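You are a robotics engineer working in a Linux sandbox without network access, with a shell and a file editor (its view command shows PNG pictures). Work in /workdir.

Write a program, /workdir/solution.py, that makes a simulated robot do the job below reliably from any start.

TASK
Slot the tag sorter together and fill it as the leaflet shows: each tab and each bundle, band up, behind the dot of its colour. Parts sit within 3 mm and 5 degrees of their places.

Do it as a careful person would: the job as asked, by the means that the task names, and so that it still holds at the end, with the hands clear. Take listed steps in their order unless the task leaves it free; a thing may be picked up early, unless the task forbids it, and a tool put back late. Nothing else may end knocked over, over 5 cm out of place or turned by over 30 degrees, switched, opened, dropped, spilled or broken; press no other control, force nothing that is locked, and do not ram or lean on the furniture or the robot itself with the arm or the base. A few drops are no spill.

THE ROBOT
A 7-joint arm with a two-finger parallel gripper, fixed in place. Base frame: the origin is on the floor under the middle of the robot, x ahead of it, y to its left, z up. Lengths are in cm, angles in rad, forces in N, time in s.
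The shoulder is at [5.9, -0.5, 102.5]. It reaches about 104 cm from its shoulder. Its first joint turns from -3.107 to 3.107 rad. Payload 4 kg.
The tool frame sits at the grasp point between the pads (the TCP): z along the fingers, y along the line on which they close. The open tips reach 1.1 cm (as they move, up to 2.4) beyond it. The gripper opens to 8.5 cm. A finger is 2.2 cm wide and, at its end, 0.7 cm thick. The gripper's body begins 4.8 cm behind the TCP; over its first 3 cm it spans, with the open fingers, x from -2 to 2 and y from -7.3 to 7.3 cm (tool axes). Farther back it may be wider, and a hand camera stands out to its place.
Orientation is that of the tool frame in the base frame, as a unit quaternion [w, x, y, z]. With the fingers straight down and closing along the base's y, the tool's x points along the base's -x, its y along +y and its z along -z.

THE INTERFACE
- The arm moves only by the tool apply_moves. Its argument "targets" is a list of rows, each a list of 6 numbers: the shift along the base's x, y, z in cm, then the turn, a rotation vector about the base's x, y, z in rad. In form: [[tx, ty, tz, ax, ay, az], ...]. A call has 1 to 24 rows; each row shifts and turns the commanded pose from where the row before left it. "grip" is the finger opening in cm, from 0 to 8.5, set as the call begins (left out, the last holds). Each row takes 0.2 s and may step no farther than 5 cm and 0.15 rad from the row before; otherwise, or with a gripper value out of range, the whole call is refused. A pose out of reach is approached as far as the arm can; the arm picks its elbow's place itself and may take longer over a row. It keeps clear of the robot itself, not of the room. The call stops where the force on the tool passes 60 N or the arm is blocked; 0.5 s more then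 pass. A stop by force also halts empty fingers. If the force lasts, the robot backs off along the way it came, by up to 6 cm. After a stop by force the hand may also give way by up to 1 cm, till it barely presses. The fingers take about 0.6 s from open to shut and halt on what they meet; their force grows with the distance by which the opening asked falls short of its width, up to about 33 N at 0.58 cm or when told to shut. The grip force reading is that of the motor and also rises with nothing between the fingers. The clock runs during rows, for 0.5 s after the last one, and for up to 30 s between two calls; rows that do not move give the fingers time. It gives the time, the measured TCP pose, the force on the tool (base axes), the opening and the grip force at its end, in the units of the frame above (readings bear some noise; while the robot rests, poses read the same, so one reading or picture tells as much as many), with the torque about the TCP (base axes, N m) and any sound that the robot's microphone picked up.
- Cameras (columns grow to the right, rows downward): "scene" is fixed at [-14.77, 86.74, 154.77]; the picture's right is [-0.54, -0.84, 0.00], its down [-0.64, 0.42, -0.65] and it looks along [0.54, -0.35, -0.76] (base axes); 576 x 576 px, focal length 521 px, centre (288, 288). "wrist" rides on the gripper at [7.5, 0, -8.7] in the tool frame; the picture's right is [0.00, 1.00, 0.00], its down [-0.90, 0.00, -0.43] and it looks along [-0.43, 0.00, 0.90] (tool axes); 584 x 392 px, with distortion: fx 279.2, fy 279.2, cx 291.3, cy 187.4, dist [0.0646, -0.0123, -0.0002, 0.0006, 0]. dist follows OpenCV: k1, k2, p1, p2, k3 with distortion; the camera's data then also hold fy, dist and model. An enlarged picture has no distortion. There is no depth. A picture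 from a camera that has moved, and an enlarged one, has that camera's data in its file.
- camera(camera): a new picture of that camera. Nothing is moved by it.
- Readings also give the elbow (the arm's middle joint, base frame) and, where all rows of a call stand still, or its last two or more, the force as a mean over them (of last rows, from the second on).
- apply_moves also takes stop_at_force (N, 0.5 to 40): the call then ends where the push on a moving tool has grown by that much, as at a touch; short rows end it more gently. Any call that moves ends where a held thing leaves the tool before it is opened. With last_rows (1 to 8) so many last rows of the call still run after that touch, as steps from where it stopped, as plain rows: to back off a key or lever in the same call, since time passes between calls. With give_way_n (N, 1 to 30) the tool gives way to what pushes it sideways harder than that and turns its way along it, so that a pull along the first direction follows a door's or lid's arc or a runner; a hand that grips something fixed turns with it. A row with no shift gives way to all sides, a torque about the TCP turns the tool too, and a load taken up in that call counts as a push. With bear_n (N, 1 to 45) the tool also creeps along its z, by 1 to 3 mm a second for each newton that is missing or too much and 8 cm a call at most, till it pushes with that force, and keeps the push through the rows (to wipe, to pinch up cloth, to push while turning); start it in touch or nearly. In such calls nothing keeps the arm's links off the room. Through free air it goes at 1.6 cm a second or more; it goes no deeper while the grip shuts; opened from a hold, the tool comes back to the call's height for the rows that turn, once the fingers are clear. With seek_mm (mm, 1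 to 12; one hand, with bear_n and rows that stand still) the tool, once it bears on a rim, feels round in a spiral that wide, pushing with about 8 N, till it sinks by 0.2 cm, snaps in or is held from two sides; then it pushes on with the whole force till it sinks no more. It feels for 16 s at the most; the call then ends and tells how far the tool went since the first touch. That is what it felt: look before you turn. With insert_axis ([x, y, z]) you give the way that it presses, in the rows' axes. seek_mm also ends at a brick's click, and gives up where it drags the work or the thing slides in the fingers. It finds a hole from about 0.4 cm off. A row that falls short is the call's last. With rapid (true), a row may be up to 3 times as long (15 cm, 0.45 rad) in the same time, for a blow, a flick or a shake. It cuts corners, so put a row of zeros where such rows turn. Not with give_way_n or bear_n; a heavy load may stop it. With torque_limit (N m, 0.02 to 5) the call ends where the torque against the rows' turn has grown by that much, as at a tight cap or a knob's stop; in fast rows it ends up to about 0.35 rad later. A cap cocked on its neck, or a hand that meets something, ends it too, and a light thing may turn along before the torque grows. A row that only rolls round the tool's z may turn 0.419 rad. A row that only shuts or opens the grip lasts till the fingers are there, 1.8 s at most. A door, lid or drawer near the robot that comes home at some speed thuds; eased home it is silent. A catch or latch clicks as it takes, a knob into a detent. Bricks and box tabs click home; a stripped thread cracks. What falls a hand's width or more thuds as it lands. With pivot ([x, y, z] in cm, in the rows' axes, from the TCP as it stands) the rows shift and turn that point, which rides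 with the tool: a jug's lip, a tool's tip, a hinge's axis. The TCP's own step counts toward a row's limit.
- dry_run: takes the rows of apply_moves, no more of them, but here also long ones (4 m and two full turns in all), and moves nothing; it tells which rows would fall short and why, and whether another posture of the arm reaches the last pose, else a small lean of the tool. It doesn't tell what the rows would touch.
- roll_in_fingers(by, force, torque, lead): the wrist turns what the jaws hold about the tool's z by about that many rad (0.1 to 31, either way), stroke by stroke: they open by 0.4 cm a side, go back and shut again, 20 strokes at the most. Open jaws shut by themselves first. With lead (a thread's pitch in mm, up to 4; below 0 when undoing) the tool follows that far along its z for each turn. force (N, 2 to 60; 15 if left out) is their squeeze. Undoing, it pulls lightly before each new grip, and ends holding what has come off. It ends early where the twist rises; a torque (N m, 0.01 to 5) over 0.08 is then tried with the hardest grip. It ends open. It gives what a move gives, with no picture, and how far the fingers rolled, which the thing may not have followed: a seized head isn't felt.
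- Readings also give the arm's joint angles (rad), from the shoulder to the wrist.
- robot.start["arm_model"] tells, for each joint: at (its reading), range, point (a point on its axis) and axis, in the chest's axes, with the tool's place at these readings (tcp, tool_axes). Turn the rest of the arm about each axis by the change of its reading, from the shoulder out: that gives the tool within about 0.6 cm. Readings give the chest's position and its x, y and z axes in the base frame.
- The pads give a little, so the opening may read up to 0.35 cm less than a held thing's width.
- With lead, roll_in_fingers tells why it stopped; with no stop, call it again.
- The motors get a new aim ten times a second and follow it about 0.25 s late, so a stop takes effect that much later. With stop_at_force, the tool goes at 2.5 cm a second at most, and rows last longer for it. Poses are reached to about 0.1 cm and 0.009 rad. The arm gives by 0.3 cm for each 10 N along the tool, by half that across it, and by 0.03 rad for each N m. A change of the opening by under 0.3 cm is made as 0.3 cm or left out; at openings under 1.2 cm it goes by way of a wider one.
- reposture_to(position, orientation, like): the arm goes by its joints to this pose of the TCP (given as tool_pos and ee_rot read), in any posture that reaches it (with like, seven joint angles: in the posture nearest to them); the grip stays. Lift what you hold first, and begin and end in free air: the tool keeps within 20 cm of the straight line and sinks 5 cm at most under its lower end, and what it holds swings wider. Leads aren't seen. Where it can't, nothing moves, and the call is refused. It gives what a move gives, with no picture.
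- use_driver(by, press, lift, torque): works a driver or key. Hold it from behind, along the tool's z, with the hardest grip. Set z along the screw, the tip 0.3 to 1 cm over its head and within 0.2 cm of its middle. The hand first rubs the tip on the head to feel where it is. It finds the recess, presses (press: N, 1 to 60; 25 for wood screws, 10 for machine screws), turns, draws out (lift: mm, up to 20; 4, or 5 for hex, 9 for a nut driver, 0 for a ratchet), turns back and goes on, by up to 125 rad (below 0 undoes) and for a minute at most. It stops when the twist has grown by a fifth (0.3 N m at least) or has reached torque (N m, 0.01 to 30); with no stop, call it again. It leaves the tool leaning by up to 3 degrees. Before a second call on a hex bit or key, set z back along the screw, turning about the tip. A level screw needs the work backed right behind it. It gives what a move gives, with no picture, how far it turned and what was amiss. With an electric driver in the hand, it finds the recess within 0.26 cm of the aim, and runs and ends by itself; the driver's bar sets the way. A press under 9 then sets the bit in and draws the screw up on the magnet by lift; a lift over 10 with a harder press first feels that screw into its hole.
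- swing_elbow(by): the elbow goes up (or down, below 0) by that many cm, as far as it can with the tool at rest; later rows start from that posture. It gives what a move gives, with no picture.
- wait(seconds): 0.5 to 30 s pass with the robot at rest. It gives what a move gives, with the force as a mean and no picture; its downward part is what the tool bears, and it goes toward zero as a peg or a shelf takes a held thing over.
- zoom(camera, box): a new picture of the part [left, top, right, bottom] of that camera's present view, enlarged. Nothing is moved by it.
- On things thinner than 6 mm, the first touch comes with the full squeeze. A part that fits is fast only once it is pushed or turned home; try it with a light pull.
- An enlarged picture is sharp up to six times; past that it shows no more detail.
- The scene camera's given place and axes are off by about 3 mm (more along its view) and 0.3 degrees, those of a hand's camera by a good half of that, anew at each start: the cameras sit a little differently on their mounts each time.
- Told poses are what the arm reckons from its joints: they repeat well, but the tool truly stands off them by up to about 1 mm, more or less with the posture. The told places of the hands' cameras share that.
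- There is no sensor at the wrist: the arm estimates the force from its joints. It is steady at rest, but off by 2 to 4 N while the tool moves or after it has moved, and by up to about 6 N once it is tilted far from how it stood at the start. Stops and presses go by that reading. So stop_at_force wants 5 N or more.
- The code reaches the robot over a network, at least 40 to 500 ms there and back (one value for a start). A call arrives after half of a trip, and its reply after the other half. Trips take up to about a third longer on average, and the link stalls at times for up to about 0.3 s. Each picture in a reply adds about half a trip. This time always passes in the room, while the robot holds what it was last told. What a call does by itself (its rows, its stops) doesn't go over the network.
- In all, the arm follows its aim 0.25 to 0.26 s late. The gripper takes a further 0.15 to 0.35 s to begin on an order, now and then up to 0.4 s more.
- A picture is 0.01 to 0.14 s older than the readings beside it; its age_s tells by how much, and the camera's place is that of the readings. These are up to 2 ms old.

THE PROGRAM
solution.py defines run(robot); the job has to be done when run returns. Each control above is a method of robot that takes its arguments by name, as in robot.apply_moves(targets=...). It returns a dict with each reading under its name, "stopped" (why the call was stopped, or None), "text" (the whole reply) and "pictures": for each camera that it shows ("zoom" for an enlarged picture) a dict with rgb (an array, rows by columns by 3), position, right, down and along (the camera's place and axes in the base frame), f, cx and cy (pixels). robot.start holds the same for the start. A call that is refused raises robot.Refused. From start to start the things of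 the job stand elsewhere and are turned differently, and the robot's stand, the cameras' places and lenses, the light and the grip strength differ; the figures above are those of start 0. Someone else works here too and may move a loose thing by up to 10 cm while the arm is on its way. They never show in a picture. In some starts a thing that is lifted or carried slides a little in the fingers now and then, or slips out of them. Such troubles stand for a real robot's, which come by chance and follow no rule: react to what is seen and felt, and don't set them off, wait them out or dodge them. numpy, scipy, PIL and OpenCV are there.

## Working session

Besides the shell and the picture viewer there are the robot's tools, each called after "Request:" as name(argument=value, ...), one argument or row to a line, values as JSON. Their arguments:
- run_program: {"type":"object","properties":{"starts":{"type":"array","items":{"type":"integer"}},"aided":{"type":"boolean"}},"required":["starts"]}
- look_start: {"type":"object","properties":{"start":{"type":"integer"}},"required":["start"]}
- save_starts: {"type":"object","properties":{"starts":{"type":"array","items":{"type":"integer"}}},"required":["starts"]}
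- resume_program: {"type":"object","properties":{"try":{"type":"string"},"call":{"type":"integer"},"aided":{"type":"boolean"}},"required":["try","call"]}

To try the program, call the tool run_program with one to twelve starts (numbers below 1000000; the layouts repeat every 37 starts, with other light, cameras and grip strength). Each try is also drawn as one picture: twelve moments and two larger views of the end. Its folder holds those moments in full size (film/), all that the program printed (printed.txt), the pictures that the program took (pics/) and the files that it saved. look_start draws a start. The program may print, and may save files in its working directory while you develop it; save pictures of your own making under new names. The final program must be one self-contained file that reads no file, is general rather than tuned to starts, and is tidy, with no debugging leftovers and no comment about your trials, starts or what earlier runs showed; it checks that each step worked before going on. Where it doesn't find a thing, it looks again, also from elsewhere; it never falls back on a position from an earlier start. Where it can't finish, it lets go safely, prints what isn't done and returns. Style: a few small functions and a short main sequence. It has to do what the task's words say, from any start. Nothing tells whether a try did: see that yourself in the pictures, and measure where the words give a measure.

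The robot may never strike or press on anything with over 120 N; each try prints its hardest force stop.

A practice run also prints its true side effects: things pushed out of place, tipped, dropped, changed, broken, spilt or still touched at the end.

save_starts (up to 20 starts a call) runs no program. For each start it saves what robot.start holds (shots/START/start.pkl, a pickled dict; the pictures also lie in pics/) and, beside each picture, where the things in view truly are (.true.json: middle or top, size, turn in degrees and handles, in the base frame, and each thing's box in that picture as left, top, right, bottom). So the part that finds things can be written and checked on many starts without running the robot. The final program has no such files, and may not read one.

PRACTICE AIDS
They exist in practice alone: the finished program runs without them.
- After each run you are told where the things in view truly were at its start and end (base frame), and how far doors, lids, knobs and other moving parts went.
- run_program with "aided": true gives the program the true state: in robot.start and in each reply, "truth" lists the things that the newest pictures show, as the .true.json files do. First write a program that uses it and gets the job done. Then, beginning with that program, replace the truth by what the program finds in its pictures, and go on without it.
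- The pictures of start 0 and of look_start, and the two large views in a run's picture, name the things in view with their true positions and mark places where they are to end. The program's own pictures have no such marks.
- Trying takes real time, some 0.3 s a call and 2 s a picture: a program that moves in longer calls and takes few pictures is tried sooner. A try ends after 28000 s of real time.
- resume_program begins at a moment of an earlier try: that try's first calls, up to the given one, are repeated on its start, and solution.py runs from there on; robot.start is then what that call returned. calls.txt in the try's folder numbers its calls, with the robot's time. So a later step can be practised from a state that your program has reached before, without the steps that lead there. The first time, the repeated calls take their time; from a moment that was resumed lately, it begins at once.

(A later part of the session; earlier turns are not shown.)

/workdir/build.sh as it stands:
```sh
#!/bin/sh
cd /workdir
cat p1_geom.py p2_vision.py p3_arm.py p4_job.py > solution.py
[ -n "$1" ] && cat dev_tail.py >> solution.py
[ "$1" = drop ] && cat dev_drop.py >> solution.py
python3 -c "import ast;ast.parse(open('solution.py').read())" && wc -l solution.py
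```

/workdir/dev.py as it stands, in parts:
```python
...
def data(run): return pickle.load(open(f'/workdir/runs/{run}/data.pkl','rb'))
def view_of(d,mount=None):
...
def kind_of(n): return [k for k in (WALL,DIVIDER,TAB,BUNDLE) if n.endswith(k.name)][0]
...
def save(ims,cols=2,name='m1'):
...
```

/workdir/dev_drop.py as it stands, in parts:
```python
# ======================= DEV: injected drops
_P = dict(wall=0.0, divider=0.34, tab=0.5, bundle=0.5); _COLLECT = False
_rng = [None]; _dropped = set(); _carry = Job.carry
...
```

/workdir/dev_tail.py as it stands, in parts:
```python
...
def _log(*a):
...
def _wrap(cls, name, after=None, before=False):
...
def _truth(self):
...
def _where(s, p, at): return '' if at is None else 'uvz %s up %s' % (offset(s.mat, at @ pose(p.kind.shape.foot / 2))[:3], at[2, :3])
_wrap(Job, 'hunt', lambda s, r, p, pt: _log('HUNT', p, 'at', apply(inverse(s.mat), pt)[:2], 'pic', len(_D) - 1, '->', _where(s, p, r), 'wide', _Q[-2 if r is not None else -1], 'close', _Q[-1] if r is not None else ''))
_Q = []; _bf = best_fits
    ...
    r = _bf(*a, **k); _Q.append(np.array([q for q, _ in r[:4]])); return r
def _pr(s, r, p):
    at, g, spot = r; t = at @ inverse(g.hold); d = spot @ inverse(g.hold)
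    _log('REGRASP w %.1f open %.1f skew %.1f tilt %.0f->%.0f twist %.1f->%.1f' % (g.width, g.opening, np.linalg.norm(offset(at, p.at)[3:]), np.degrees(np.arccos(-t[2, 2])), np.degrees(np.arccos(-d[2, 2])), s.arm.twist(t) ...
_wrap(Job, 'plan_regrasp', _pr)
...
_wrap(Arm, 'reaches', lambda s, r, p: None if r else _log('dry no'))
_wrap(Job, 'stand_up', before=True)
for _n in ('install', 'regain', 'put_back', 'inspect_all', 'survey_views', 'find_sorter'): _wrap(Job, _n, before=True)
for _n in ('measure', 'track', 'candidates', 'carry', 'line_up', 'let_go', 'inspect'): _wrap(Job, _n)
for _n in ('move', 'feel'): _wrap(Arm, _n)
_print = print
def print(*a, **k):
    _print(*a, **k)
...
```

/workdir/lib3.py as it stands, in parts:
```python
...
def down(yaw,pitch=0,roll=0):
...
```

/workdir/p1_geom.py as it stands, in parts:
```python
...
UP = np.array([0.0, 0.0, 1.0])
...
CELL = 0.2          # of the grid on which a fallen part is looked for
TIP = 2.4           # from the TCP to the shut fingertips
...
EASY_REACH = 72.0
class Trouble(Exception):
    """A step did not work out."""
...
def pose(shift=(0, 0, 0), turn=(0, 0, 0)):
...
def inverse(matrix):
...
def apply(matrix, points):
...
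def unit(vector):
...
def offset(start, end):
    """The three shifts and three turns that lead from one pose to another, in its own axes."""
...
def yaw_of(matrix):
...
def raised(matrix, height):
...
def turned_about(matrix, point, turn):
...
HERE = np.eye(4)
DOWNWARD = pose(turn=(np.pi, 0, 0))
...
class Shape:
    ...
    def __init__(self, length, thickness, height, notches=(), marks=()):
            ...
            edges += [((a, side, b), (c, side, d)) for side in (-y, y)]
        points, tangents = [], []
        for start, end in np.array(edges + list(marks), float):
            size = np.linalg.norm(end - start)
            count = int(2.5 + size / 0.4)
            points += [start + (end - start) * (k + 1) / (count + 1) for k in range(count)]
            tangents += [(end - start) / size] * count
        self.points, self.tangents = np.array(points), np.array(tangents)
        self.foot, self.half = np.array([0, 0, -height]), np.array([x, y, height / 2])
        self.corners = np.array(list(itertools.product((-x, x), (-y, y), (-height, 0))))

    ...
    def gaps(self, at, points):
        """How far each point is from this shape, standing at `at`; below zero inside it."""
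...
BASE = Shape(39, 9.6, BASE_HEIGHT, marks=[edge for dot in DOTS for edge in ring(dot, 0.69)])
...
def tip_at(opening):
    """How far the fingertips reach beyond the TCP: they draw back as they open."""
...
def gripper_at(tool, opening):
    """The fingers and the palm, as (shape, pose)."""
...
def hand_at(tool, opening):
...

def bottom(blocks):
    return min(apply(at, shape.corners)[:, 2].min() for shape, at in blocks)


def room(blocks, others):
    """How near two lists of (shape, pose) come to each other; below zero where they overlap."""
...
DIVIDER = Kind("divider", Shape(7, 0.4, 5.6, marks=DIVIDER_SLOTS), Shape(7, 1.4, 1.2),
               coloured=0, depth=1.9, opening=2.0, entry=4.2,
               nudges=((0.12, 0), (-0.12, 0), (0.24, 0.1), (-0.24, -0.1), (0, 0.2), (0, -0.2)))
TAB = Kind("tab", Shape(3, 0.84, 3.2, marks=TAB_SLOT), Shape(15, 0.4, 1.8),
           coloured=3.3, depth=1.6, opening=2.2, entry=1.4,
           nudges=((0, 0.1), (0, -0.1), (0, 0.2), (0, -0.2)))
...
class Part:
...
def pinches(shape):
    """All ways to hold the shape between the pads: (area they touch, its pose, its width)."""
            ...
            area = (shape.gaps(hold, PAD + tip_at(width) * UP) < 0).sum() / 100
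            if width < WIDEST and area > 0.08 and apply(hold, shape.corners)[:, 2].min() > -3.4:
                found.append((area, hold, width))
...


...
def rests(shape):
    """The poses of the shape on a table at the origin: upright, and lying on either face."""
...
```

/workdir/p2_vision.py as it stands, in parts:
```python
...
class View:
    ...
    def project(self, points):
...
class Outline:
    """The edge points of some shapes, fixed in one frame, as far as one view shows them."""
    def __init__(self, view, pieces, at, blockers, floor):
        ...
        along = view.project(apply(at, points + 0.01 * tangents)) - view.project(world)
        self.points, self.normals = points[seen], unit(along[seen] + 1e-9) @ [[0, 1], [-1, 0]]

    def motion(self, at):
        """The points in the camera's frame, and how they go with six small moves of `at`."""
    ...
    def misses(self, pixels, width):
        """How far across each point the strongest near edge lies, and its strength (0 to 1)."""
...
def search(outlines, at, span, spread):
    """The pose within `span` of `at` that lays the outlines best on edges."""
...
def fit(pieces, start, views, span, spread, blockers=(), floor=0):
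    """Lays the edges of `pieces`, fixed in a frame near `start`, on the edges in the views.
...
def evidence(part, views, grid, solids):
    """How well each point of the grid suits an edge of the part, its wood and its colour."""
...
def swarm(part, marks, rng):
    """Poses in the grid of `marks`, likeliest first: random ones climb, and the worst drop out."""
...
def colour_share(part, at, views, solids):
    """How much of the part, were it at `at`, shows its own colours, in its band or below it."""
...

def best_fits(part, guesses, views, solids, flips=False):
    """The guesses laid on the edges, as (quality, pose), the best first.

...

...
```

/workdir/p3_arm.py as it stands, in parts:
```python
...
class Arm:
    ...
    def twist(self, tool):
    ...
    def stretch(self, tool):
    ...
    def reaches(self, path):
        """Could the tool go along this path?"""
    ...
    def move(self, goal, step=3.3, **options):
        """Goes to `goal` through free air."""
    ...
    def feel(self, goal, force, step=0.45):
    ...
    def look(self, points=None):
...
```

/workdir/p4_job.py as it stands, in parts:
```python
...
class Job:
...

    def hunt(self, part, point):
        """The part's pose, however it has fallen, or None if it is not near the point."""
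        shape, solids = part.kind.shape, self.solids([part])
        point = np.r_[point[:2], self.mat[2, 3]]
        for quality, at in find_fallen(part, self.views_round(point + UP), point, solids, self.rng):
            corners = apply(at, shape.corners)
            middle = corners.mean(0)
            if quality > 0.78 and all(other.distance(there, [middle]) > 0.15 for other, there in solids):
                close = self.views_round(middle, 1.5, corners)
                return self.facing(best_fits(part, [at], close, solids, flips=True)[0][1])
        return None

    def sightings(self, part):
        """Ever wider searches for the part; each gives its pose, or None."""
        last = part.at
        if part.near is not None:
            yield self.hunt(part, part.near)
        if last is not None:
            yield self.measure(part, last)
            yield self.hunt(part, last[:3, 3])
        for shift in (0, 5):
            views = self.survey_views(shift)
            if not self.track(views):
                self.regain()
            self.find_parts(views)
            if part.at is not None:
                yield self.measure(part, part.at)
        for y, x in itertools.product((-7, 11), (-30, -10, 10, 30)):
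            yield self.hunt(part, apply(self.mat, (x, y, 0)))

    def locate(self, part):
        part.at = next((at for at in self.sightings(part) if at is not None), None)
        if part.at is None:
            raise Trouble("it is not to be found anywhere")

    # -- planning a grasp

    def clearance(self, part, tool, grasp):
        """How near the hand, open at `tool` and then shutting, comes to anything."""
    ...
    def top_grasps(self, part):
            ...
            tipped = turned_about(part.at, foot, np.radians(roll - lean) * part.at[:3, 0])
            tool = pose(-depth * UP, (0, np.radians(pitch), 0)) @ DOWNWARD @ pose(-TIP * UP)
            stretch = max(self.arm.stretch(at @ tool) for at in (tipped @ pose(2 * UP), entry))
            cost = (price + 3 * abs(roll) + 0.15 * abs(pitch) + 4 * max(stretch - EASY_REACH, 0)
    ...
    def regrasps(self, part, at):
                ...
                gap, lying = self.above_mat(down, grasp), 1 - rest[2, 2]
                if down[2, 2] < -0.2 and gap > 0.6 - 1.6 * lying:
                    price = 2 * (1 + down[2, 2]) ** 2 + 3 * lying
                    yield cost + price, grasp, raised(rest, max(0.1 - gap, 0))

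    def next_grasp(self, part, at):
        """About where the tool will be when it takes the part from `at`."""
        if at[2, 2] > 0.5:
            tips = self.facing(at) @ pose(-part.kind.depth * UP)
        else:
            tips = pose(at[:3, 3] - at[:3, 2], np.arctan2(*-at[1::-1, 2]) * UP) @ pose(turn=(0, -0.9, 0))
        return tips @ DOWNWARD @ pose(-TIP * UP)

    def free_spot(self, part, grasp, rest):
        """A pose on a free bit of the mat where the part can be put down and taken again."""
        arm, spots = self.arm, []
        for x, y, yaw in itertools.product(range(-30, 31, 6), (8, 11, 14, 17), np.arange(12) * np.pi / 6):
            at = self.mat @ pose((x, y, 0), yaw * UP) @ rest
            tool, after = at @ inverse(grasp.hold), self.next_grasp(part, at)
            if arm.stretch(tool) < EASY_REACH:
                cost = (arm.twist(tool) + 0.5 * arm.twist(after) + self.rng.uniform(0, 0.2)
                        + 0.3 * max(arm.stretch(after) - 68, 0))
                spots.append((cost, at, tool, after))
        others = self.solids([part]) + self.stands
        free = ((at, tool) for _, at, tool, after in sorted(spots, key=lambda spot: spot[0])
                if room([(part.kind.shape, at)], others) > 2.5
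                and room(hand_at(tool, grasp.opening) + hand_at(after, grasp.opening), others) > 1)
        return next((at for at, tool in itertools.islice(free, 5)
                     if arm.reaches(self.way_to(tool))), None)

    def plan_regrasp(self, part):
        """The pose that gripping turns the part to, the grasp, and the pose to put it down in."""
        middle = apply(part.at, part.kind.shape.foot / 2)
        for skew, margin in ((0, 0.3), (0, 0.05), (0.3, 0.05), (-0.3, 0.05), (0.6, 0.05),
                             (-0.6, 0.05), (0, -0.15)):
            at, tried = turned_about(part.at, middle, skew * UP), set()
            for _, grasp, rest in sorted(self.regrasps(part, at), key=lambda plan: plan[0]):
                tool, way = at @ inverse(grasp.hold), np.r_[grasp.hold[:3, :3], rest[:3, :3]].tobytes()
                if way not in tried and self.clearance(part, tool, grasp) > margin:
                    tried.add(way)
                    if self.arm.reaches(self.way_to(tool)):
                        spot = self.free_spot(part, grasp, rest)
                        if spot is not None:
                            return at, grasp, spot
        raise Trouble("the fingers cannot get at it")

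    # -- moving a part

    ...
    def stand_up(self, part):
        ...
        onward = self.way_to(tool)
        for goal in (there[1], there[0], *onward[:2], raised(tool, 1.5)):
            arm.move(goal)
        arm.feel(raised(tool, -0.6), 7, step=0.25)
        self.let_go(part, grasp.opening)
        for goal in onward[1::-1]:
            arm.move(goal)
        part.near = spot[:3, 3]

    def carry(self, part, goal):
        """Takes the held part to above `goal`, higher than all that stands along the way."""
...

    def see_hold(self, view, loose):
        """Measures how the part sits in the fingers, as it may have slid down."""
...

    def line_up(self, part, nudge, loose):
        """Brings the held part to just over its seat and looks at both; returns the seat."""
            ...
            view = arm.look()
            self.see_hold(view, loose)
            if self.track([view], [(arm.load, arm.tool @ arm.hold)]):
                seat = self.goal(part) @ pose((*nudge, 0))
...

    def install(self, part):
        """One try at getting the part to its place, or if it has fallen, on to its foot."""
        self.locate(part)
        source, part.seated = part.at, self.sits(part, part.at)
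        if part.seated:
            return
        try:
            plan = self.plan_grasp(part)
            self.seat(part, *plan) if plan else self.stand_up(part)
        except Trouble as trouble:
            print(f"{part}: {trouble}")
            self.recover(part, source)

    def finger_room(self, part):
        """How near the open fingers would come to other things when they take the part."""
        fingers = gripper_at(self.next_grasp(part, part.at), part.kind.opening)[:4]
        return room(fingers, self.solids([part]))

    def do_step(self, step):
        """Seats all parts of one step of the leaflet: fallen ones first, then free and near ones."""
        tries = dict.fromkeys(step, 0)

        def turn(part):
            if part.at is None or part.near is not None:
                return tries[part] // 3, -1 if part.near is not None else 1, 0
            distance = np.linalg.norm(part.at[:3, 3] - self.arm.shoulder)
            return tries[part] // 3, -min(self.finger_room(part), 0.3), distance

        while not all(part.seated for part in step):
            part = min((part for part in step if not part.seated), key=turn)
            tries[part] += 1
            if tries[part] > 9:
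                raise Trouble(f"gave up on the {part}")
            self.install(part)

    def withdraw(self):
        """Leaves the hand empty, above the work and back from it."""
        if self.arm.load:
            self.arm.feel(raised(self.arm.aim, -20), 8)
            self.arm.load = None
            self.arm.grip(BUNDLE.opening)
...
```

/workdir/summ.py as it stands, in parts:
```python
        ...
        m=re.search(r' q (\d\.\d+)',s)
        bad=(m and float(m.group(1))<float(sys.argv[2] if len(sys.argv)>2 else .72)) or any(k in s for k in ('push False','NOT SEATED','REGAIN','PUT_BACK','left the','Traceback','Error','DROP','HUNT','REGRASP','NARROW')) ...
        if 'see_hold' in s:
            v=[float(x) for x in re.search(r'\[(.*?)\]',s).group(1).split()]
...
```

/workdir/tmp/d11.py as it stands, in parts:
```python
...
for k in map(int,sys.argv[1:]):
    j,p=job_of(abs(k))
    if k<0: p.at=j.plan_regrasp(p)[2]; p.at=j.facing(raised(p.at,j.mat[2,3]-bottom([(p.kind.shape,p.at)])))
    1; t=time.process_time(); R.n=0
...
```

View /workdir/tmp/m1.png

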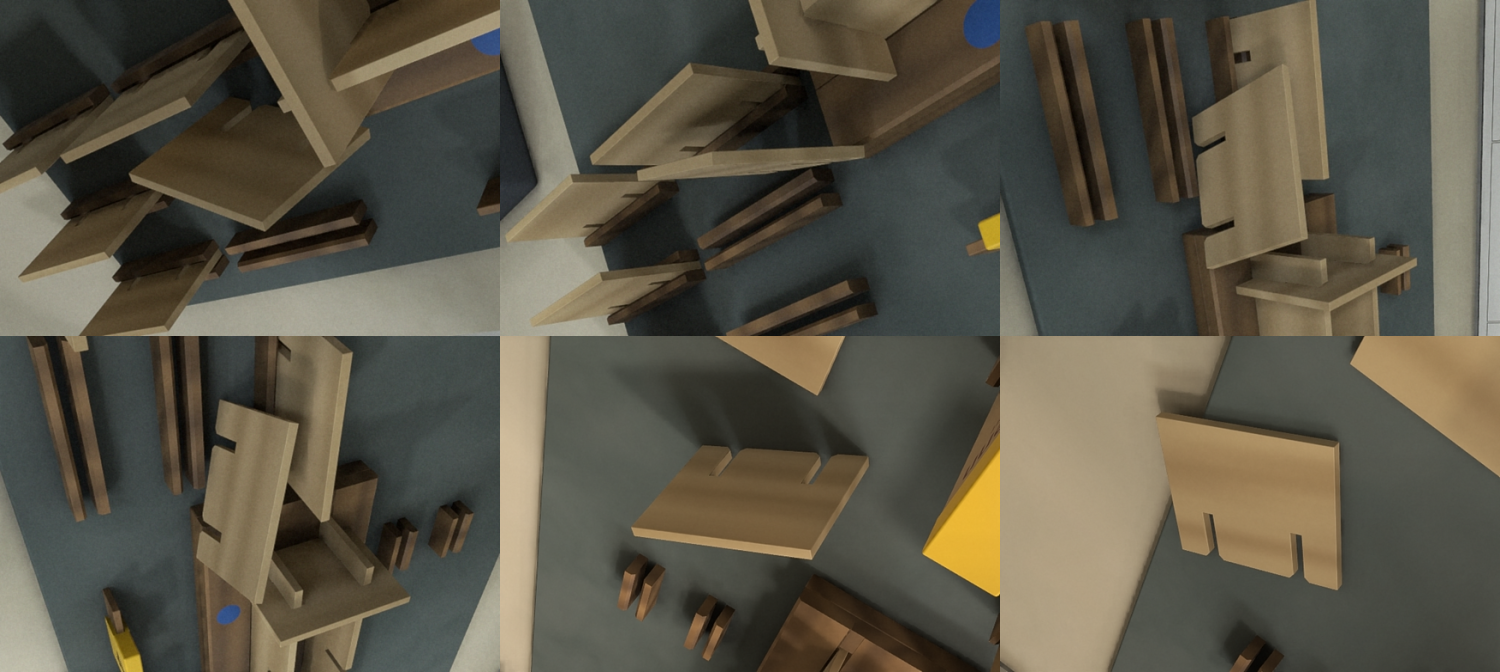

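```bash
cd /workdir && python3 - <<'E'
s=open('p1_geom.py').read()
s=s.replace('''        points, tangents = [], []
        for start, end in np.array(edges + list(marks), float):
''','''        points, tangents, marked = [], [], []
        for index, (start, end) in enumerate(np.array(edges + list(marks), float)):
''')
s=s.replace('''            tangents += [(end - start) / size] * count
        self.points, self.tangents = np.array(points), np.array(tangents)
''','''            tangents += [(end - start) / size] * count
            marked += [index >= len(edges)] * count
        self.points, self.tangents, self.marked = map(np.array, (points, tangents, marked))
''')
s=s.replace("area > 0.08","area > 0.3")
open('p1_geom.py','w').write(s)
s=open('p2_vision.py').read()
s=s.replace('''        self.points, self.normals = points[seen], unit(along[seen] + 1e-9) @ [[0, 1], [-1, 0]]
''','''        self.points, self.normals = points[seen], unit(along[seen] + 1e-9) @ [[0, 1], [-1, 0]]
        self.marked = np.hstack([shape.marked for shape, _ in pieces])[seen]
''')
a=s.index('def best_fits')
s=s[:a]+'''def marks_share(shape, at, views, solids):
    """How clearly the views show the shape's slots or band where they would be at `at`."""
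    strengths = [0.4] * 10
    for view in views:
        outline = Outline(view, [(shape, HERE)], at, solids, 0)
        if outline.marked.any():
            strength = outline.misses(view.project(apply(at, outline.points)), 1.5)[1]
            strengths += list(strength[outline.marked])
    return np.mean(strengths)


def fit_freely(part, guess, views, solids):
    """Lays the part on the edges near `guess`, in any attitude. Returns its quality and pose."""
    turn = 0.15 / part.kind.shape.half.max()
    at, quality = fit([(part.kind.shape, HERE)], guess, views, (0.15, 0.15, 0.15, turn, turn, turn),
                      (1, 1, 1, 0.3, 0.3, 0.3), solids)
    return quality - max(0.7 - colour_share(part, at, views, solids), 0) / 2, at


def best_way_up(part, guess, views, solids):
    """The same, trying each end of the part as its top."""
    shape = part.kind.shape
    middle = pose(shape.foot / 2)
    quarters = range(4) if abs(shape.length - shape.height) < 1 else (0, 2)
    flips = [middle @ pose(turn=(0, k * np.pi / 2, 0)) @ inverse(middle) for k in quarters]
    return max((fit_freely(part, guess @ flip, views, solids) for flip in flips),
               key=lambda found: found[0] + marks_share(shape, found[1], views, solids))


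def find_fallen(part, views, centre, solids, rng):
    """The best fits of the part, lying any way round, within 13 cm of a pose on the mat."""
    corner = centre @ pose((-13, -13, -0.5))
    grid = apply(corner, CELL * np.indices((130, 130, 56)).transpose(1, 2, 3, 0))
    shape, guesses = part.kind.shape, []
    for at in swarm(part, evidence(part, views, grid, solids), rng):
        at = corner @ at
        if len(guesses) < 25 and all(shape.gaps(other, apply(at, shape.corners)).max() > 0.6
                                     for other in guesses):
            guesses.append(at)
    fits = best_first(fit_freely(part, guess, views, solids) for guess in guesses)
    return best_first(best_way_up(part, at, views, solids) for _, at in fits[:3])


def best_first(fits):
    return sorted(fits, key=lambda found: -found[0])
'''
open('p2_vision.py','w').write(s)
E
cat > tmp/d13.py <<'E'
exec(open('dev.py').read())
import re
def show(part,at,W,C,solids):
    sh=part.kind.shape; m=pose(sh.foot/2); out=[]
    for k in (range(4) if part.kind is TAB else (0,2)):
        g=at@m@pose(turn=(0,k*np.pi/2,0))@inverse(m)
        q,a=fit_freely(part,g,W+C,solids); out.append('up%.1f q %.2f mW %.2f mC %.2f'%(a[2,2],q,marks_share(sh,a,W,solids),marks_share(sh,a,C,solids)))
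    return ' | '.join(out)
if sys.argv[1]=='run':
  r=sys.argv[2]; D=data(r)
  for l in open(f'runs/{r}/log.txt'):
    m=re.search(r'HUNT (.*) at \[(.*?)\] pic (\d+) -> uvz',l)
    if m and int(m[3])<int(sys.argv[3]):
        i=int(m[3]); d=D[i]; V=[view_of(x) for x in D[i-11:i+1]]; n=m[1]; part=Part(kind_of(n),HERE,n.split()[0] if ' ' in n else '')
        uv=np.array(re.search(r'uvz \[(.*?)\]',l)[1].split(),float); S=raised(d['sorter'],-1.8); c=apply(S,uv)
        solids=[(BASE,d['sorter'])]+[(kind_of(n).shape,at) for n,at,se in d['parts'] if at is not None and (se or kind_of(n) is not part.kind or np.linalg.norm(at[:2,3]-c[:2])>3)]
        F=find_fallen(part,V[:6],S@pose((*uv[:2],0)),solids,np.random.default_rng(0)); at=min((a for q,a in F),key=lambda a:np.linalg.norm(apply(a,part.kind.shape.foot/2)-c))
        print(i,show(part,at,V[:6],V[6:],solids),flush=True)
else:
  sys.argv=['','']; exec(open('tmp/d10.py').read())
  for k in (2,6,8,14,15,19,20,9,16,17):
    part,views,c,solids=case(k); print(k,part,show(part,P[k],views,[],solids).replace(' mC 0.40',''),flush=True)
E
export OMP_NUM_THREADS=1 OPENBLAS_NUM_THREADS=1
(python3 tmp/d13.py run 019_start17 125 > tmp/o1.txt 2>&1 &  python3 tmp/d13.py cases > tmp/o2.txt 2>&1; wait); cat tmp/o1.txt tmp/o2.txt
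python3 - <<'E'
exec(open('tmp/d8.py').read().split('save(')[0])
ims=[]
for r,i in (('019_start18',11),('019_start17',11)):
    D=data(r); S=D[20]['sorter']; ims.append(ortho(view_of(D[i],D[20]['mount']),0,-10,45,-25,30,0.1))
save(ims,2)
E
```

```text
39 up1.0 q 0.79 mW 0.84 mC 0.68 | up-1.0 q 0.74 mW 0.57 mC 0.44
51 up0.9 q 0.85 mW 0.84 mC 0.69 | up-1.0 q 0.82 mW 0.57 mC 0.40
65 up1.0 q 0.77 mW 0.84 mC 0.62 | up-1.0 q 0.74 mW 0.37 mC 0.45
81 up0.0 q 0.82 mW 0.83 mC 0.65 | up0.0 q 0.70 mW 0.29 mC 0.27
93 up-0.0 q 0.86 mW 0.84 mC 0.77 | up0.0 q 0.76 mW 0.30 mC 0.29
111 up1.0 q 0.85 mW 0.82 mC 0.71 | up-1.0 q 0.78 mW 0.52 mC 0.36
123 up1.0 q 0.89 mW 0.85 mC 0.80 | up-1.0 q 0.83 mW 0.54 mC 0.46
2 divider up1.0 q 0.95 mW 0.77 | up-1.0 q 0.91 mW 0.51
6 divider up-0.7 q 0.90 mW 0.77 | up0.7 q 0.80 mW 0.41
8 blue tab up-0.0 q 0.92 mW 0.80 | up0.1 q 0.72 mW 0.57 | up0.0 q 0.92 mW 0.80 | up0.0 q 0.80 mW 0.65
14 purple tab up1.0 q 0.89 mW 0.69 | up-0.1 q 0.73 mW 0.33 | up-1.0 q 0.74 mW 0.24 | up-0.0 q 0.73 mW 0.34
15 yellow tab up1.0 q 0.96 mW 0.85 | up-0.0 q 0.78 mW 0.38 | up-1.0 q 0.77 mW 0.29 | up0.0 q 0.78 mW 0.41
19 red tab up1.0 q 0.92 mW 0.72 | up0.1 q 0.75 mW 0.41 | up-1.0 q 0.77 mW 0.37 | up0.0 q 0.74 mW 0.44
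20 yellow tab up1.0 q 0.96 mW 0.80 | up-0.0 q 0.76 mW 0.38 | up-1.0 q 0.82 mW 0.35 | up-0.0 q 0.80 mW 0.40
9 green bundle up1.0 q 0.97 mW 0.85 | up-1.0 q 0.72 mW 0.68
16 green bundle up-0.0 q 0.94 mW 0.65 | up0.0 q 0.52 mW 0.28
17 divider up1.0 q 0.91 mW 0.77 | up-1.0 q 0.82 mW 0.30
```

View /workdir/tmp/m1.png

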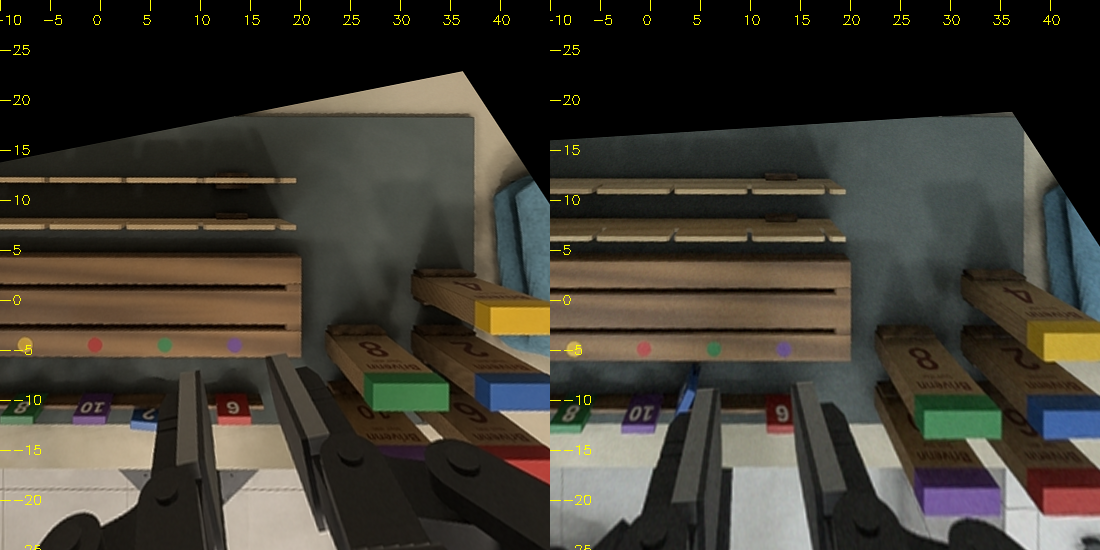

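```bash
cd /workdir && python3 - <<'E'
s=open('p4_job.py').read()
a=s.index('    def hunt('); b=s.index('    def locate(')
s=s[:a]+'''    def hunt(self, part, point):
        """The part's pose, however it has fallen, or None if it is not near the point."""
        solids = self.solids([part])
        centre = self.mat @ pose(apply(inverse(self.mat), point) * (1, 1, 0))
        views = self.views_round(apply(centre, UP))
        for quality, at in find_fallen(part, views, centre, solids, self.rng):
            corners = apply(at, part.kind.shape.corners)
            middle = corners.mean(0)
            if quality > 0.8 and all(shape.distance(there, [middle]) > 0.15 for shape, there in solids):
                views += self.views_round(middle, 1.5, corners)
                quality, at = best_way_up(part, at, views, solids)
                return self.facing(at) if quality > 0.68 else None
        return None

    def sightings(self, part):
        """Ever wider searches for the part; each gives its pose, or None."""
        last, near = part.at, part.near
        if near is not None:
            yield self.hunt(part, near)
        if last is not None:
            yield self.measure(part, last)
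            near = last[:3, 3] if near is None else near
            yield self.hunt(part, last[:3, 3])
        for shift in (0, 5):
            views = self.survey_views(shift)
            if not self.track(views):
                self.regain()
            self.find_parts(views)
            if part.at is not None:
                yield self.measure(part, part.at)
        places = apply(self.mat, list(itertools.product(range(-36, 37, 18), (-7, 11), [0])))
        for place in sorted(places, key=lambda p: 0 if near is None else np.linalg.norm(p - near)):
            yield self.hunt(part, place)

'''+s[b:]
s=s.replace('''        part.at = next((at for at in self.sightings(part) if at is not None), None)
        if part.at is None:
            raise Trouble("it is not to be found anywhere")
''','''        part.at = next((at for at in self.sightings(part) if at is not None), None)
        if part.at is None:
            raise Trouble(f"the {part} is not to be found")
        part.seated = self.sits(part, part.at)
        if part.near is not None or part.at[2, 2] < 0.98:
            part.near = apply(part.at, part.kind.shape.foot / 2)
''')
s=s.replace('''                if down[2, 2] < -0.2 and gap > 0.6 - 1.6 * lying:
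                    price = 2 * (1 + down[2, 2]) ** 2 + 3 * lying
                    yield cost + price, grasp, raised(rest, max(0.1 - gap, 0))
''','''                if down[2, 2] < -0.2 and gap > 0.6 - 1.6 * lying:
                    price = 2 * (1 + down[2, 2]) ** 2 + 3 * lying
                    yield cost + price, grasp, raised(rest, max(0.4 - gap, 0.4 * lying))
''')
a=s.index('    def next_grasp('); b=s.index('    # -- moving a part')
s=s[:a]+'''    def next_grasp(self, part, at):
        """About where the tool will be when it takes the part from `at`, and how wide open."""
        if at[2, 2] > 0.5:
            tips, opening = self.facing(at) @ pose(-part.kind.depth * UP), part.kind.opening
        else:
            tips = pose(apply(at, -1.5 * UP) - 0.7 * UP, np.arctan2(*-at[1::-1, 2]) * UP)
            tips, opening = tips @ pose(turn=(0, -0.8, 0)), part.kind.shape.length + 1
        return tips @ DOWNWARD @ pose(-tip_at(opening) * UP), opening

    def free_spot(self, part, grasp, rest):
        """Where to put the part down: upright behind the sorter, or lying across an empty rack."""
        arm, spots, upright = self.arm, [], rest[2, 2] > 0.5
        if upright:
            places = apply(self.mat, list(itertools.product(range(-30, 31, 6), (8, 11, 14), [0])))
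        else:
            places = [at[:3, 3] for shape, at in self.stands if shape is DIVIDER.stand]
        for place, yaw in itertools.product(places, np.arange(24) * np.pi / 12):
            at = pose(place, yaw * UP) @ rest
            tool, (after, opening) = at @ inverse(grasp.hold), self.next_grasp(part, at)
            if arm.stretch(tool) < EASY_REACH:
                cost = (arm.twist(tool) + arm.twist(after) + self.rng.uniform(0, 0.3)
                        + 0.3 * max(arm.stretch(after) - 68, 0))
                spots.append((cost, at, tool, after, opening))
        others, margin = self.solids([part]) + self.stands, 1 if upright else 0.35
        free = ((at, tool) for _, at, tool, after, opening in sorted(spots, key=lambda spot: spot[0])
                if room([(part.kind.shape, at)], others) > margin + 1.5 * upright
                and room(hand_at(tool, grasp.opening) + hand_at(after, opening), others) > margin)
        return next((at for at, tool in itertools.islice(free, 8)
                     if arm.reaches(self.way_to(tool))), None)

    def plan_regrasp(self, part):
        """The pose that gripping turns the part to, the grasp, and the pose to put it down in."""
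        middle = apply(part.at, part.kind.shape.foot / 2)
        for skew, margin in ((0, 0.22), (0.3, 0.1), (-0.3, 0.1), (0.6, 0.1), (-0.6, 0.1), (0, -0.1)):
            at, tried = turned_about(part.at, middle, skew * UP), set()
            for _, grasp, rest in sorted(self.regrasps(part, at), key=lambda plan: plan[0]):
                tool, way = at @ inverse(grasp.hold), np.r_[grasp.hold[:3, :3], rest[:3, :3]].tobytes()
                if way not in tried and self.clearance(part, tool, grasp) > margin:
                    tried.add(way)
                    if self.arm.reaches(self.way_to(tool)):
                        spot = self.free_spot(part, grasp, rest)
                        if spot is not None:
                            return at, grasp, spot
        raise Trouble("the fingers cannot get at it")

'''+s[b:]
s=s.replace('''        for goal in (there[1], there[0], *onward[:2], raised(tool, 1.5)):
            arm.move(goal)
        arm.feel(raised(tool, -0.6), 7, step=0.25)
''','''        for goal in (there[1], there[0], *onward[:2], raised(tool, 1.5)):
            arm.move(goal)
        axis = np.abs(arm.hold[1, :3])      # the pads close along it, and the part may swing round it
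        play = np.r_[0.4 * (1 - axis), 0.1 * axis]
        self.see_hold(arm.look(), arm.hold, play, play / 2 + np.repeat((0.03, 0.003), 3))
        for height in (0.6, -0.15):
            arm.feel(raised(spot, height) @ inverse(arm.hold), 7, step=0.25)
''')
s=s.replace('''        part.near = spot[:3, 3]

''','''        part.near = apply(spot, part.kind.shape.foot / 2)

''')
a=s.index('    def see_hold('); b=s.index('    def line_up(')
s=s[:a]+'''    def see_hold(self, view, guess, span, spread):
        """Measures how the part sits in the fingers, as it may have slid."""
        arm = self.arm
        at, quality = fit([(arm.load, HERE)], arm.tool @ guess, [view], span, spread)
        if quality > 0.6:
            arm.hold = inverse(arm.tool) @ at

'''+s[b:]
s=s.replace('''            self.see_hold(view, loose)
''','''            self.see_hold(view, arm.hold @ pose(-0.7 * UP), (0.25, 0.1, 1.2, 0, 0.03 * loose, 0),
                          (0.08, 0.1, 1.0, 0.004, 0.004 + 0.02 * loose, 0.006))
''')
a=s.index('    def install('); b=s.index('    def withdraw(')
s=s[:a]+'''    def install(self, part):
        """One try at getting the part to its place, or if it has fallen, on to its foot."""
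        self.locate(part)
        if part.seated:
            return
        source = part.at
        try:
            plan = self.plan_grasp(part)
            if plan:
                self.seat(part, *plan)
            else:
                self.stand_up(part)
        except Trouble as trouble:
            print(f"{part}: {trouble}")
            self.recover(part, source)
            self.locate(part)

    def urgency(self, part):
        """First what lies on the base, then free parts, then fallen ones, last hemmed-in ones."""
        if part.at is None:
            return 4, 0
        distance = np.linalg.norm(part.at[:3, 3] - self.arm.shoulder)
        if room([(part.kind.shape, part.at)], [(BASE, raised(self.sorter, h)) for h in (0, 2, 4)]) < 0.2:
            return 0, distance
        if part.at[2, 2] < 0.98:
            return 2, distance
        fingers = gripper_at(*self.next_grasp(part, part.at))[:4]
        return 1 if room(fingers, self.solids([part])) > 0.3 else 3, distance

    def do_step(self, step):
        """Seats all parts of one step of the leaflet; one that keeps failing waits for the others."""
        tries = dict.fromkeys(step, 0)
        while not all(part.seated for part in step):
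            part = min((part for part in step if not part.seated),
                       key=lambda part: (tries[part] // 3, *self.urgency(part)))
            tries[part] += 1
            if tries[part] > 9:
                raise Trouble(f"gave up on the {part}")
            self.install(part)

'''+s[b:]
open('p4_job.py','w').write(s)
s=open('dev_tail.py').read()
a=s.index("_wrap(Job, 'hunt'"); b=s.index("def _pr(")
s=s[:a]+'''_Q = [[], []]
_wrap(Job, 'hunt', lambda s, r, p, pt: _log('HUNT', p, 'at', apply(inverse(s.mat), pt)[:2], 'pic', len(_D) - 1, '->', _where(s, p, r), 'wide', _Q[0], 'last', np.array(_Q[1][-(4 if p.kind is TAB else 2):])))
_ff = find_fallen; _ms = marks_share; _bw = best_way_up
def find_fallen(*a):
    r = _ff(*a); _Q[0] = np.array([q for q, _ in r[:3]]); return r
def marks_share(*a):
    r = _ms(*a); _Q[1].append(r); return r
'''+s[b:]
s=s.replace("'area', [a for a, h, _ in pinches(p.kind.shape) if h is g.hold]","'area %.2f' % [a for a, h, _ in pinches(p.kind.shape) if h is g.hold][0]")
s=s.replace("_wrap(Job, 'stand_up', before=True)","""_wrap(Job, 'stand_up', before=True)
_lg = Job.let_go
def _let(self, part, o):
    if 'stand_up' in _stack: _log('RELEASE', *_truth(self.arm), 'F', self.arm.reading['force'])
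    _lg(self, part, o)
Job.let_go = _let""")
open('dev_tail.py','w').write(s)
s=open('summ.py').read()
s=s.replace("'NARROW')","'NARROW','RELEASE')").replace("if 'see_hold' in s:","if 'see_hold' in s and 'stand' not in s:")
open('summ.py','w').write(s)
E
export OMP_NUM_THREADS=1 OPENBLAS_NUM_THREADS=1
sed -i 's/^    j,p=job_of(abs(k))$/    j,p=job_of(abs(k))\n    if __import__("os").environ.get("LAST"):\n        for q in j.steps[1]:\n            if q is not p and p.kind is DIVIDER: q.seated=True/; s/p.at=j.facing(raised(p.at,j.mat\[2,3\]-bottom/p.at=j.facing(raised(p.at,1.2+j.mat[2,3]-bottom/' tmp/d11.py
(LAST=1 timeout 550 python3 tmp/d11.py 0 4 5 7 12 18 -18 > tmp/o1.txt 2>&1 &  timeout 550 python3 tmp/d11.py 8 -8 15 16 19 6 > tmp/o2.txt 2>&1; wait); cat tmp/o1.txt tmp/o2.txt
```

```text
 0 divider       up [-0.    0.52  0.85] uv [-23.58  -6.49   2.53] DIRECT pitch 0 open 2.0 0.0s
 4 divider       up [-0.01 -1.   -0.01] uv [-22.41  -3.96   1.44] skew 0.0 w 5.6 area 0.76 tilt 29->30 twist 0.6->0.9 room 0.31 LYING [-34.26 -12.19] 0+6s
 5 divider       up [ 0.   -1.   -0.01] uv [-25.44  -9.2    1.38] skew 0.0 w 7.0 area 0.59 tilt 45->45 twist 1.1->1.8 room 0.35 upright [24. 11.] 0+1s
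 7 divider       up [ 0.   -1.    0.02] uv [-28.47  -1.57   1.42] skew 0.0 w 5.6 area 0.75 tilt 15->15 twist 0.8->0.8 room 0.25 LYING [-33.48 -12.27] 0+1s
12 divider       up [-0.01  1.    0.  ] uv [-27.53  -4.67   1.49] skew 0.0 w 7.0 area 0.95 tilt 30->60 twist 0.8->1.5 room 0.26 upright [18. 14.] 0+2s
18 divider       up [-0.05  0.99 -0.16] uv [-24.54   2.86   0.88] skew 0.0 w 7.0 area 0.50 tilt 21->30 twist 0.9->0.9 room 0.24 LYING [-33.49  -6.67] 0+2s
-18 divider       up [0. 1. 0.] uv [-33.49  -9.47   1.4 ] skew 0.0 w 5.6 area 0.88 tilt 0->0 twist 0.8->1.7 room 0.23 LYING [-23.4 -11.9] 0+2s
 8 blue tab      up [-0.01  1.   -0.03] uv [ 4.61 -7.04  0.36] skew 0.6 w 3.2 area 1.32 tilt 2->0 twist 0.3->1.0 room 0.50 LYING [-23.28  -9.89] 0+7s
-8 blue tab      up [0. 1. 0.] uv [-24.83  -9.47   1.62] skew 0.0 w 3.0 area 1.37 tilt 45->45 twist 1.0->1.9 room 0.50 upright [18. 14.] 0+1s
15 yellow tab    up [-0.03  0.    1.  ] uv [-10.22  -6.28   1.71] skew 0.0 w 3.0 area 2.08 tilt 2->0 twist 0.3->1.5 room 0.45 upright [24. 11.] 15+1s
16 green bundle  up [-0.01 -1.   -0.  ] uv [25.49 -7.95  2.65] skew 0.0 w 5.5 area 3.63 tilt 45->45 twist 1.0->1.7 room 0.29 upright [24. 11.] 0+4s
19 red tab       up [ 0.   -0.03  1.  ] uv [ 2.88 -4.18  3.33] skew 0.0 w 3.0 area 2.08 tilt 2->0 twist 0.2->0.6 room 0.43 upright [24.  8.] 13+1s
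 6 divider       up [-0.01  0.66 -0.75] uv [-13.37   5.06   2.24] skew 0.0 w 7.0 area 0.75 tilt 3->45 twist 0.6->1.1 room -0.08 LYING [-33.48  -6.67] 0+10s
```

```bash
cd /workdir && cat > tmp/d12.py <<'E'
import sys; A=sys.argv[1:]; sys.argv=sys.argv[:1]
exec(open('tmp/d11.py').read())
j,p=job_of(int(A[0]))
for q in j.steps[1]:
    if q is not p: q.seated=True
for u,v in ((-33.45,-9.5),(-24.75,-9.5),(-33.45,-5.1)):
  for yaw in (0,30,60,90,-30,-60):
    p.at=j.facing(j.mat@pose((u,v,1.2),np.radians(yaw)*UP)@rests(p.kind.shape)[1])
    R_=sorted([r for r in j.regrasps(p,p.at) if r[2][2,2]>.5],key=lambda r:r[0])
    C=[(j.clearance(p,p.at@inverse(g.hold),g),c,np.degrees(np.arccos(-(p.at@inverse(g.hold))[2,2]))) for c,g,r in R_[:150]]
    t,o=j.next_grasp(p,p.at)
    ok=[c for c in C if c[0]>.22]
    print(u,v,yaw,'top',offset(j.mat,p.at)[:2],len(R_),'ok',len(ok),sorted({round(c[2]) for c in ok}),'look %.2f'%room(hand_at(t,o),j.solids([p])+j.stands),'stretch %.0f'%j.arm.stretch(t))
E
OMP_NUM_THREADS=1 python3 tmp/d12.py 18
```

```text
-33.45 -9.5 0 top [-33.45 -12.3 ] 109 ok 52 [15, 30, 45, 60] look 0.42 stretch 53
-33.45 -9.5 30 top [-32.05 -11.92] 109 ok 42 [15, 30, 45, 60] look -0.59 stretch 44
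-33.45 -9.5 60 top [-31.03 -10.9 ] 109 ok 42 [15, 30, 45, 60] look 0.02 stretch 45
-33.45 -9.5 90 top [-30.65  -9.5 ] 109 ok 0 [] look -0.59 stretch 54
-33.45 -9.5 -30 top [-34.85 -11.92] 109 ok 31 [15, 30] look -2.41 stretch 65
-33.45 -9.5 -60 top [-35.87 -10.9 ] 28 ok 0 [] look -3.32 stretch 77
-24.75 -9.5 0 top [-24.75 -12.3 ] 109 ok 52 [15, 30, 45, 60] look 0.47 stretch 45
-24.75 -9.5 30 top [-23.35 -11.92] 109 ok 109 [15, 30, 45, 60] look 0.65 stretch 38
-24.75 -9.5 60 top [-22.33 -10.9 ] 109 ok 32 [15, 30, 45] look -0.22 stretch 40
-24.75 -9.5 90 top [-21.95  -9.5 ] 109 ok 0 [] look -0.92 stretch 51
-24.75 -9.5 -30 top [-26.15 -11.92] 109 ok 42 [15, 30, 45, 60] look -0.60 stretch 57
-24.75 -9.5 -60 top [-27.17 -10.9 ] 107 ok 24 [15, 30] look -1.57 stretch 69
-33.45 -5.1 0 top [-33.45  -7.9 ] 109 ok 36 [15, 30, 45, 60] look 0.10 stretch 55
-33.45 -5.1 30 top [-32.05  -7.52] 109 ok 24 [15, 30, 45, 60] look -0.59 stretch 47
-33.45 -5.1 60 top [-31.03  -6.5 ] 109 ok 0 [] look -0.49 stretch 48
-33.45 -5.1 90 top [-30.65  -5.1 ] 109 ok 0 [] look -0.55 stretch 58
-33.45 -5.1 -30 top [-34.85  -7.52] 109 ok 14 [15, 30] look -2.44 stretch 67
-33.45 -5.1 -60 top [-35.87  -6.5 ] 2 ok 0 [] look -3.35 stretch 79
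```

```bash
cd /workdir && python3 - <<'E'
s=open('p4_job.py').read()
a=s.index('    def next_grasp('); b=s.index('    def plan_regrasp(')
s=s[:a]+'''    def next_grasp(self, part, at):
        """About where the tool will be when it takes the part from `at`, and how wide open."""
        if at[2, 2] > 0.5:
            tools = [top_grasp(self.facing(at), part.kind.depth, pitch) for pitch in (0, 0.4, -0.4)]
            return min(tools, key=lambda tool: max(self.arm.stretch(tool), 71)), part.kind.opening
        tips = pose(apply(at, -1.5 * UP) - 0.7 * UP, np.arctan2(*-at[1::-1, 2]) * UP)
        return top_grasp(tips, -0.6, -0.8), part.kind.shape.length + 1

    def free_spot(self, part, grasp, rest):
        """Where to put the part down: upright behind the sorter, or lying across an empty rack."""
        arm, spots, upright = self.arm, [], rest[2, 2] > 0.5
        if upright:
            places = apply(self.mat, list(itertools.product(range(-30, 31, 6), (8, 11, 14), [0])))
        else:
            places = [at[:3, 3] for shape, at in self.stands if shape is DIVIDER.stand]
        for place, yaw in itertools.product(places, np.arange(24) * np.pi / 12):
            at = pose(place, yaw_of(self.mat) * UP) @ pose(turn=yaw * UP) @ rest
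            tool, (after, opening) = at @ inverse(grasp.hold), self.next_grasp(part, at)
            if max(arm.stretch(tool), arm.stretch(after)) < EASY_REACH:
                cost = arm.twist(tool) + arm.twist(after) + self.rng.uniform(0, 0.3)
                spots.append((cost, at, tool, after, opening))
        others, margin = self.solids([part]) + self.stands, 1 if upright else 0.3
        free = ((at, tool) for _, at, tool, after, opening in sorted(spots, key=lambda spot: spot[0])
                if room([(part.kind.shape, at)], others) > margin + 1.5 * upright
                and room(hand_at(tool, grasp.opening) + hand_at(after, opening), others) > margin)
        return next((at for at, tool in itertools.islice(free, 8)
                     if arm.reaches(self.way_to(tool))), None)

'''+s[b:]
s=s.replace("return top_grasp(tips, -0.6, -0.8), part","return top_grasp(tips, 0, -0.8) @ pose(0.9 * UP), part")
s=s.replace('''            tool = pose(-depth * UP, (0, np.radians(pitch), 0)) @ DOWNWARD @ pose(-TIP * UP)
''','''            tool = top_grasp(HERE, depth, np.radians(pitch))
''')
open('p4_job.py','w').write(s)
s=open('p1_geom.py').read()
s=s.replace('''def bottom(blocks):''','''def top_grasp(at, depth, pitch):
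    """The tool with its fingertips that far down a part, leaning by `pitch` along the part."""
    return at @ pose(-depth * UP, (0, pitch, 0)) @ DOWNWARD @ pose(-TIP * UP)


def bottom(blocks):''')
open('p1_geom.py','w').write(s)
E
export OMP_NUM_THREADS=1 OPENBLAS_NUM_THREADS=1
(LAST=1 timeout 550 python3 tmp/d11.py 4 -4 5 7 -7 12 18 -18 > tmp/o1.txt 2>&1 &  LAST=1 timeout 550 python3 tmp/d11.py 8 -8 16 6 -6 > tmp/o2.txt 2>&1; wait); cat tmp/o1.txt tmp/o2.txt; sed -i 's/divider=0.34, tab=0.5, bundle=0.5/divider=0.25, tab=0.4, bundle=0.3/' dev_drop.py; ./build.sh drop
```

```text
 4 divider       up [-0.01 -1.   -0.01] uv [-22.41  -3.96   1.44] skew 0.0 w 5.6 area 0.76 tilt 29->30 twist 0.6->0.9 room 0.31 LYING [-34.14  -7.81] 0+5s
-4 divider       up [ 0. -1.  0.] uv [-33.42  -5.1    1.4 ] skew 0.0 w 7.0 area 0.35 tilt 45->45 twist 1.1->1.8 room 0.28 upright [24. 11.] 0+1s
 5 divider       up [ 0.   -1.   -0.01] uv [-25.44  -9.2    1.38] skew 0.0 w 7.0 area 0.59 tilt 45->45 twist 1.1->1.8 room 0.35 upright [24. 11.] 0+1s
 7 divider       up [ 0.   -1.    0.02] uv [-28.47  -1.57   1.42] skew 0.0 w 5.6 area 0.75 tilt 15->15 twist 0.8->0.6 room 0.25 LYING [-34.21 -12.17] 0+1s
-7 divider       up [ 0. -1.  0.] uv [-33.48  -9.47   1.4 ] skew 0.0 w 7.0 area 0.89 tilt 45->45 twist 1.3->1.8 room 0.23 upright [24. 11.] 0+1s
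12 divider       up [-0.01  1.    0.  ] uv [-27.53  -4.67   1.49] skew 0.0 w 7.0 area 0.95 tilt 30->60 twist 0.8->1.7 room 0.26 upright [30. 11.] 0+1s
18 divider       up [-0.05  0.99 -0.16] uv [-24.54   2.86   0.88] skew 0.0 w 7.0 area 0.50 tilt 21->30 twist 0.9->1.8 room 0.24 LYING [-26.77 -11.46] 0+1s
-18 divider       up [ 0. -1.  0.] uv [-24.79  -9.48   1.4 ] skew 0.0 w 7.0 area 0.89 tilt 45->45 twist 1.6->1.8 room 0.25 upright [18. 11.] 0+1s
 8 blue tab      up [-0.01  1.   -0.03] uv [ 4.61 -7.04  0.36] the fingers cannot get at it 16s
Traceback (most recent call last):
  File "/workdir/tmp/d11.py", line 27, in <module>
    if k<0: p.at=j.plan_regrasp(p)[2]; p.at=j.facing(raised(p.at,1.2+j.mat[2,3]-bottom([(p.kind.shape,p.at)])))
                 ~~~~~~~~~~~~~~^^^
  File "<string>", line 353, in plan_regrasp
Trouble: the fingers cannot get at it
1549 solution.py
```

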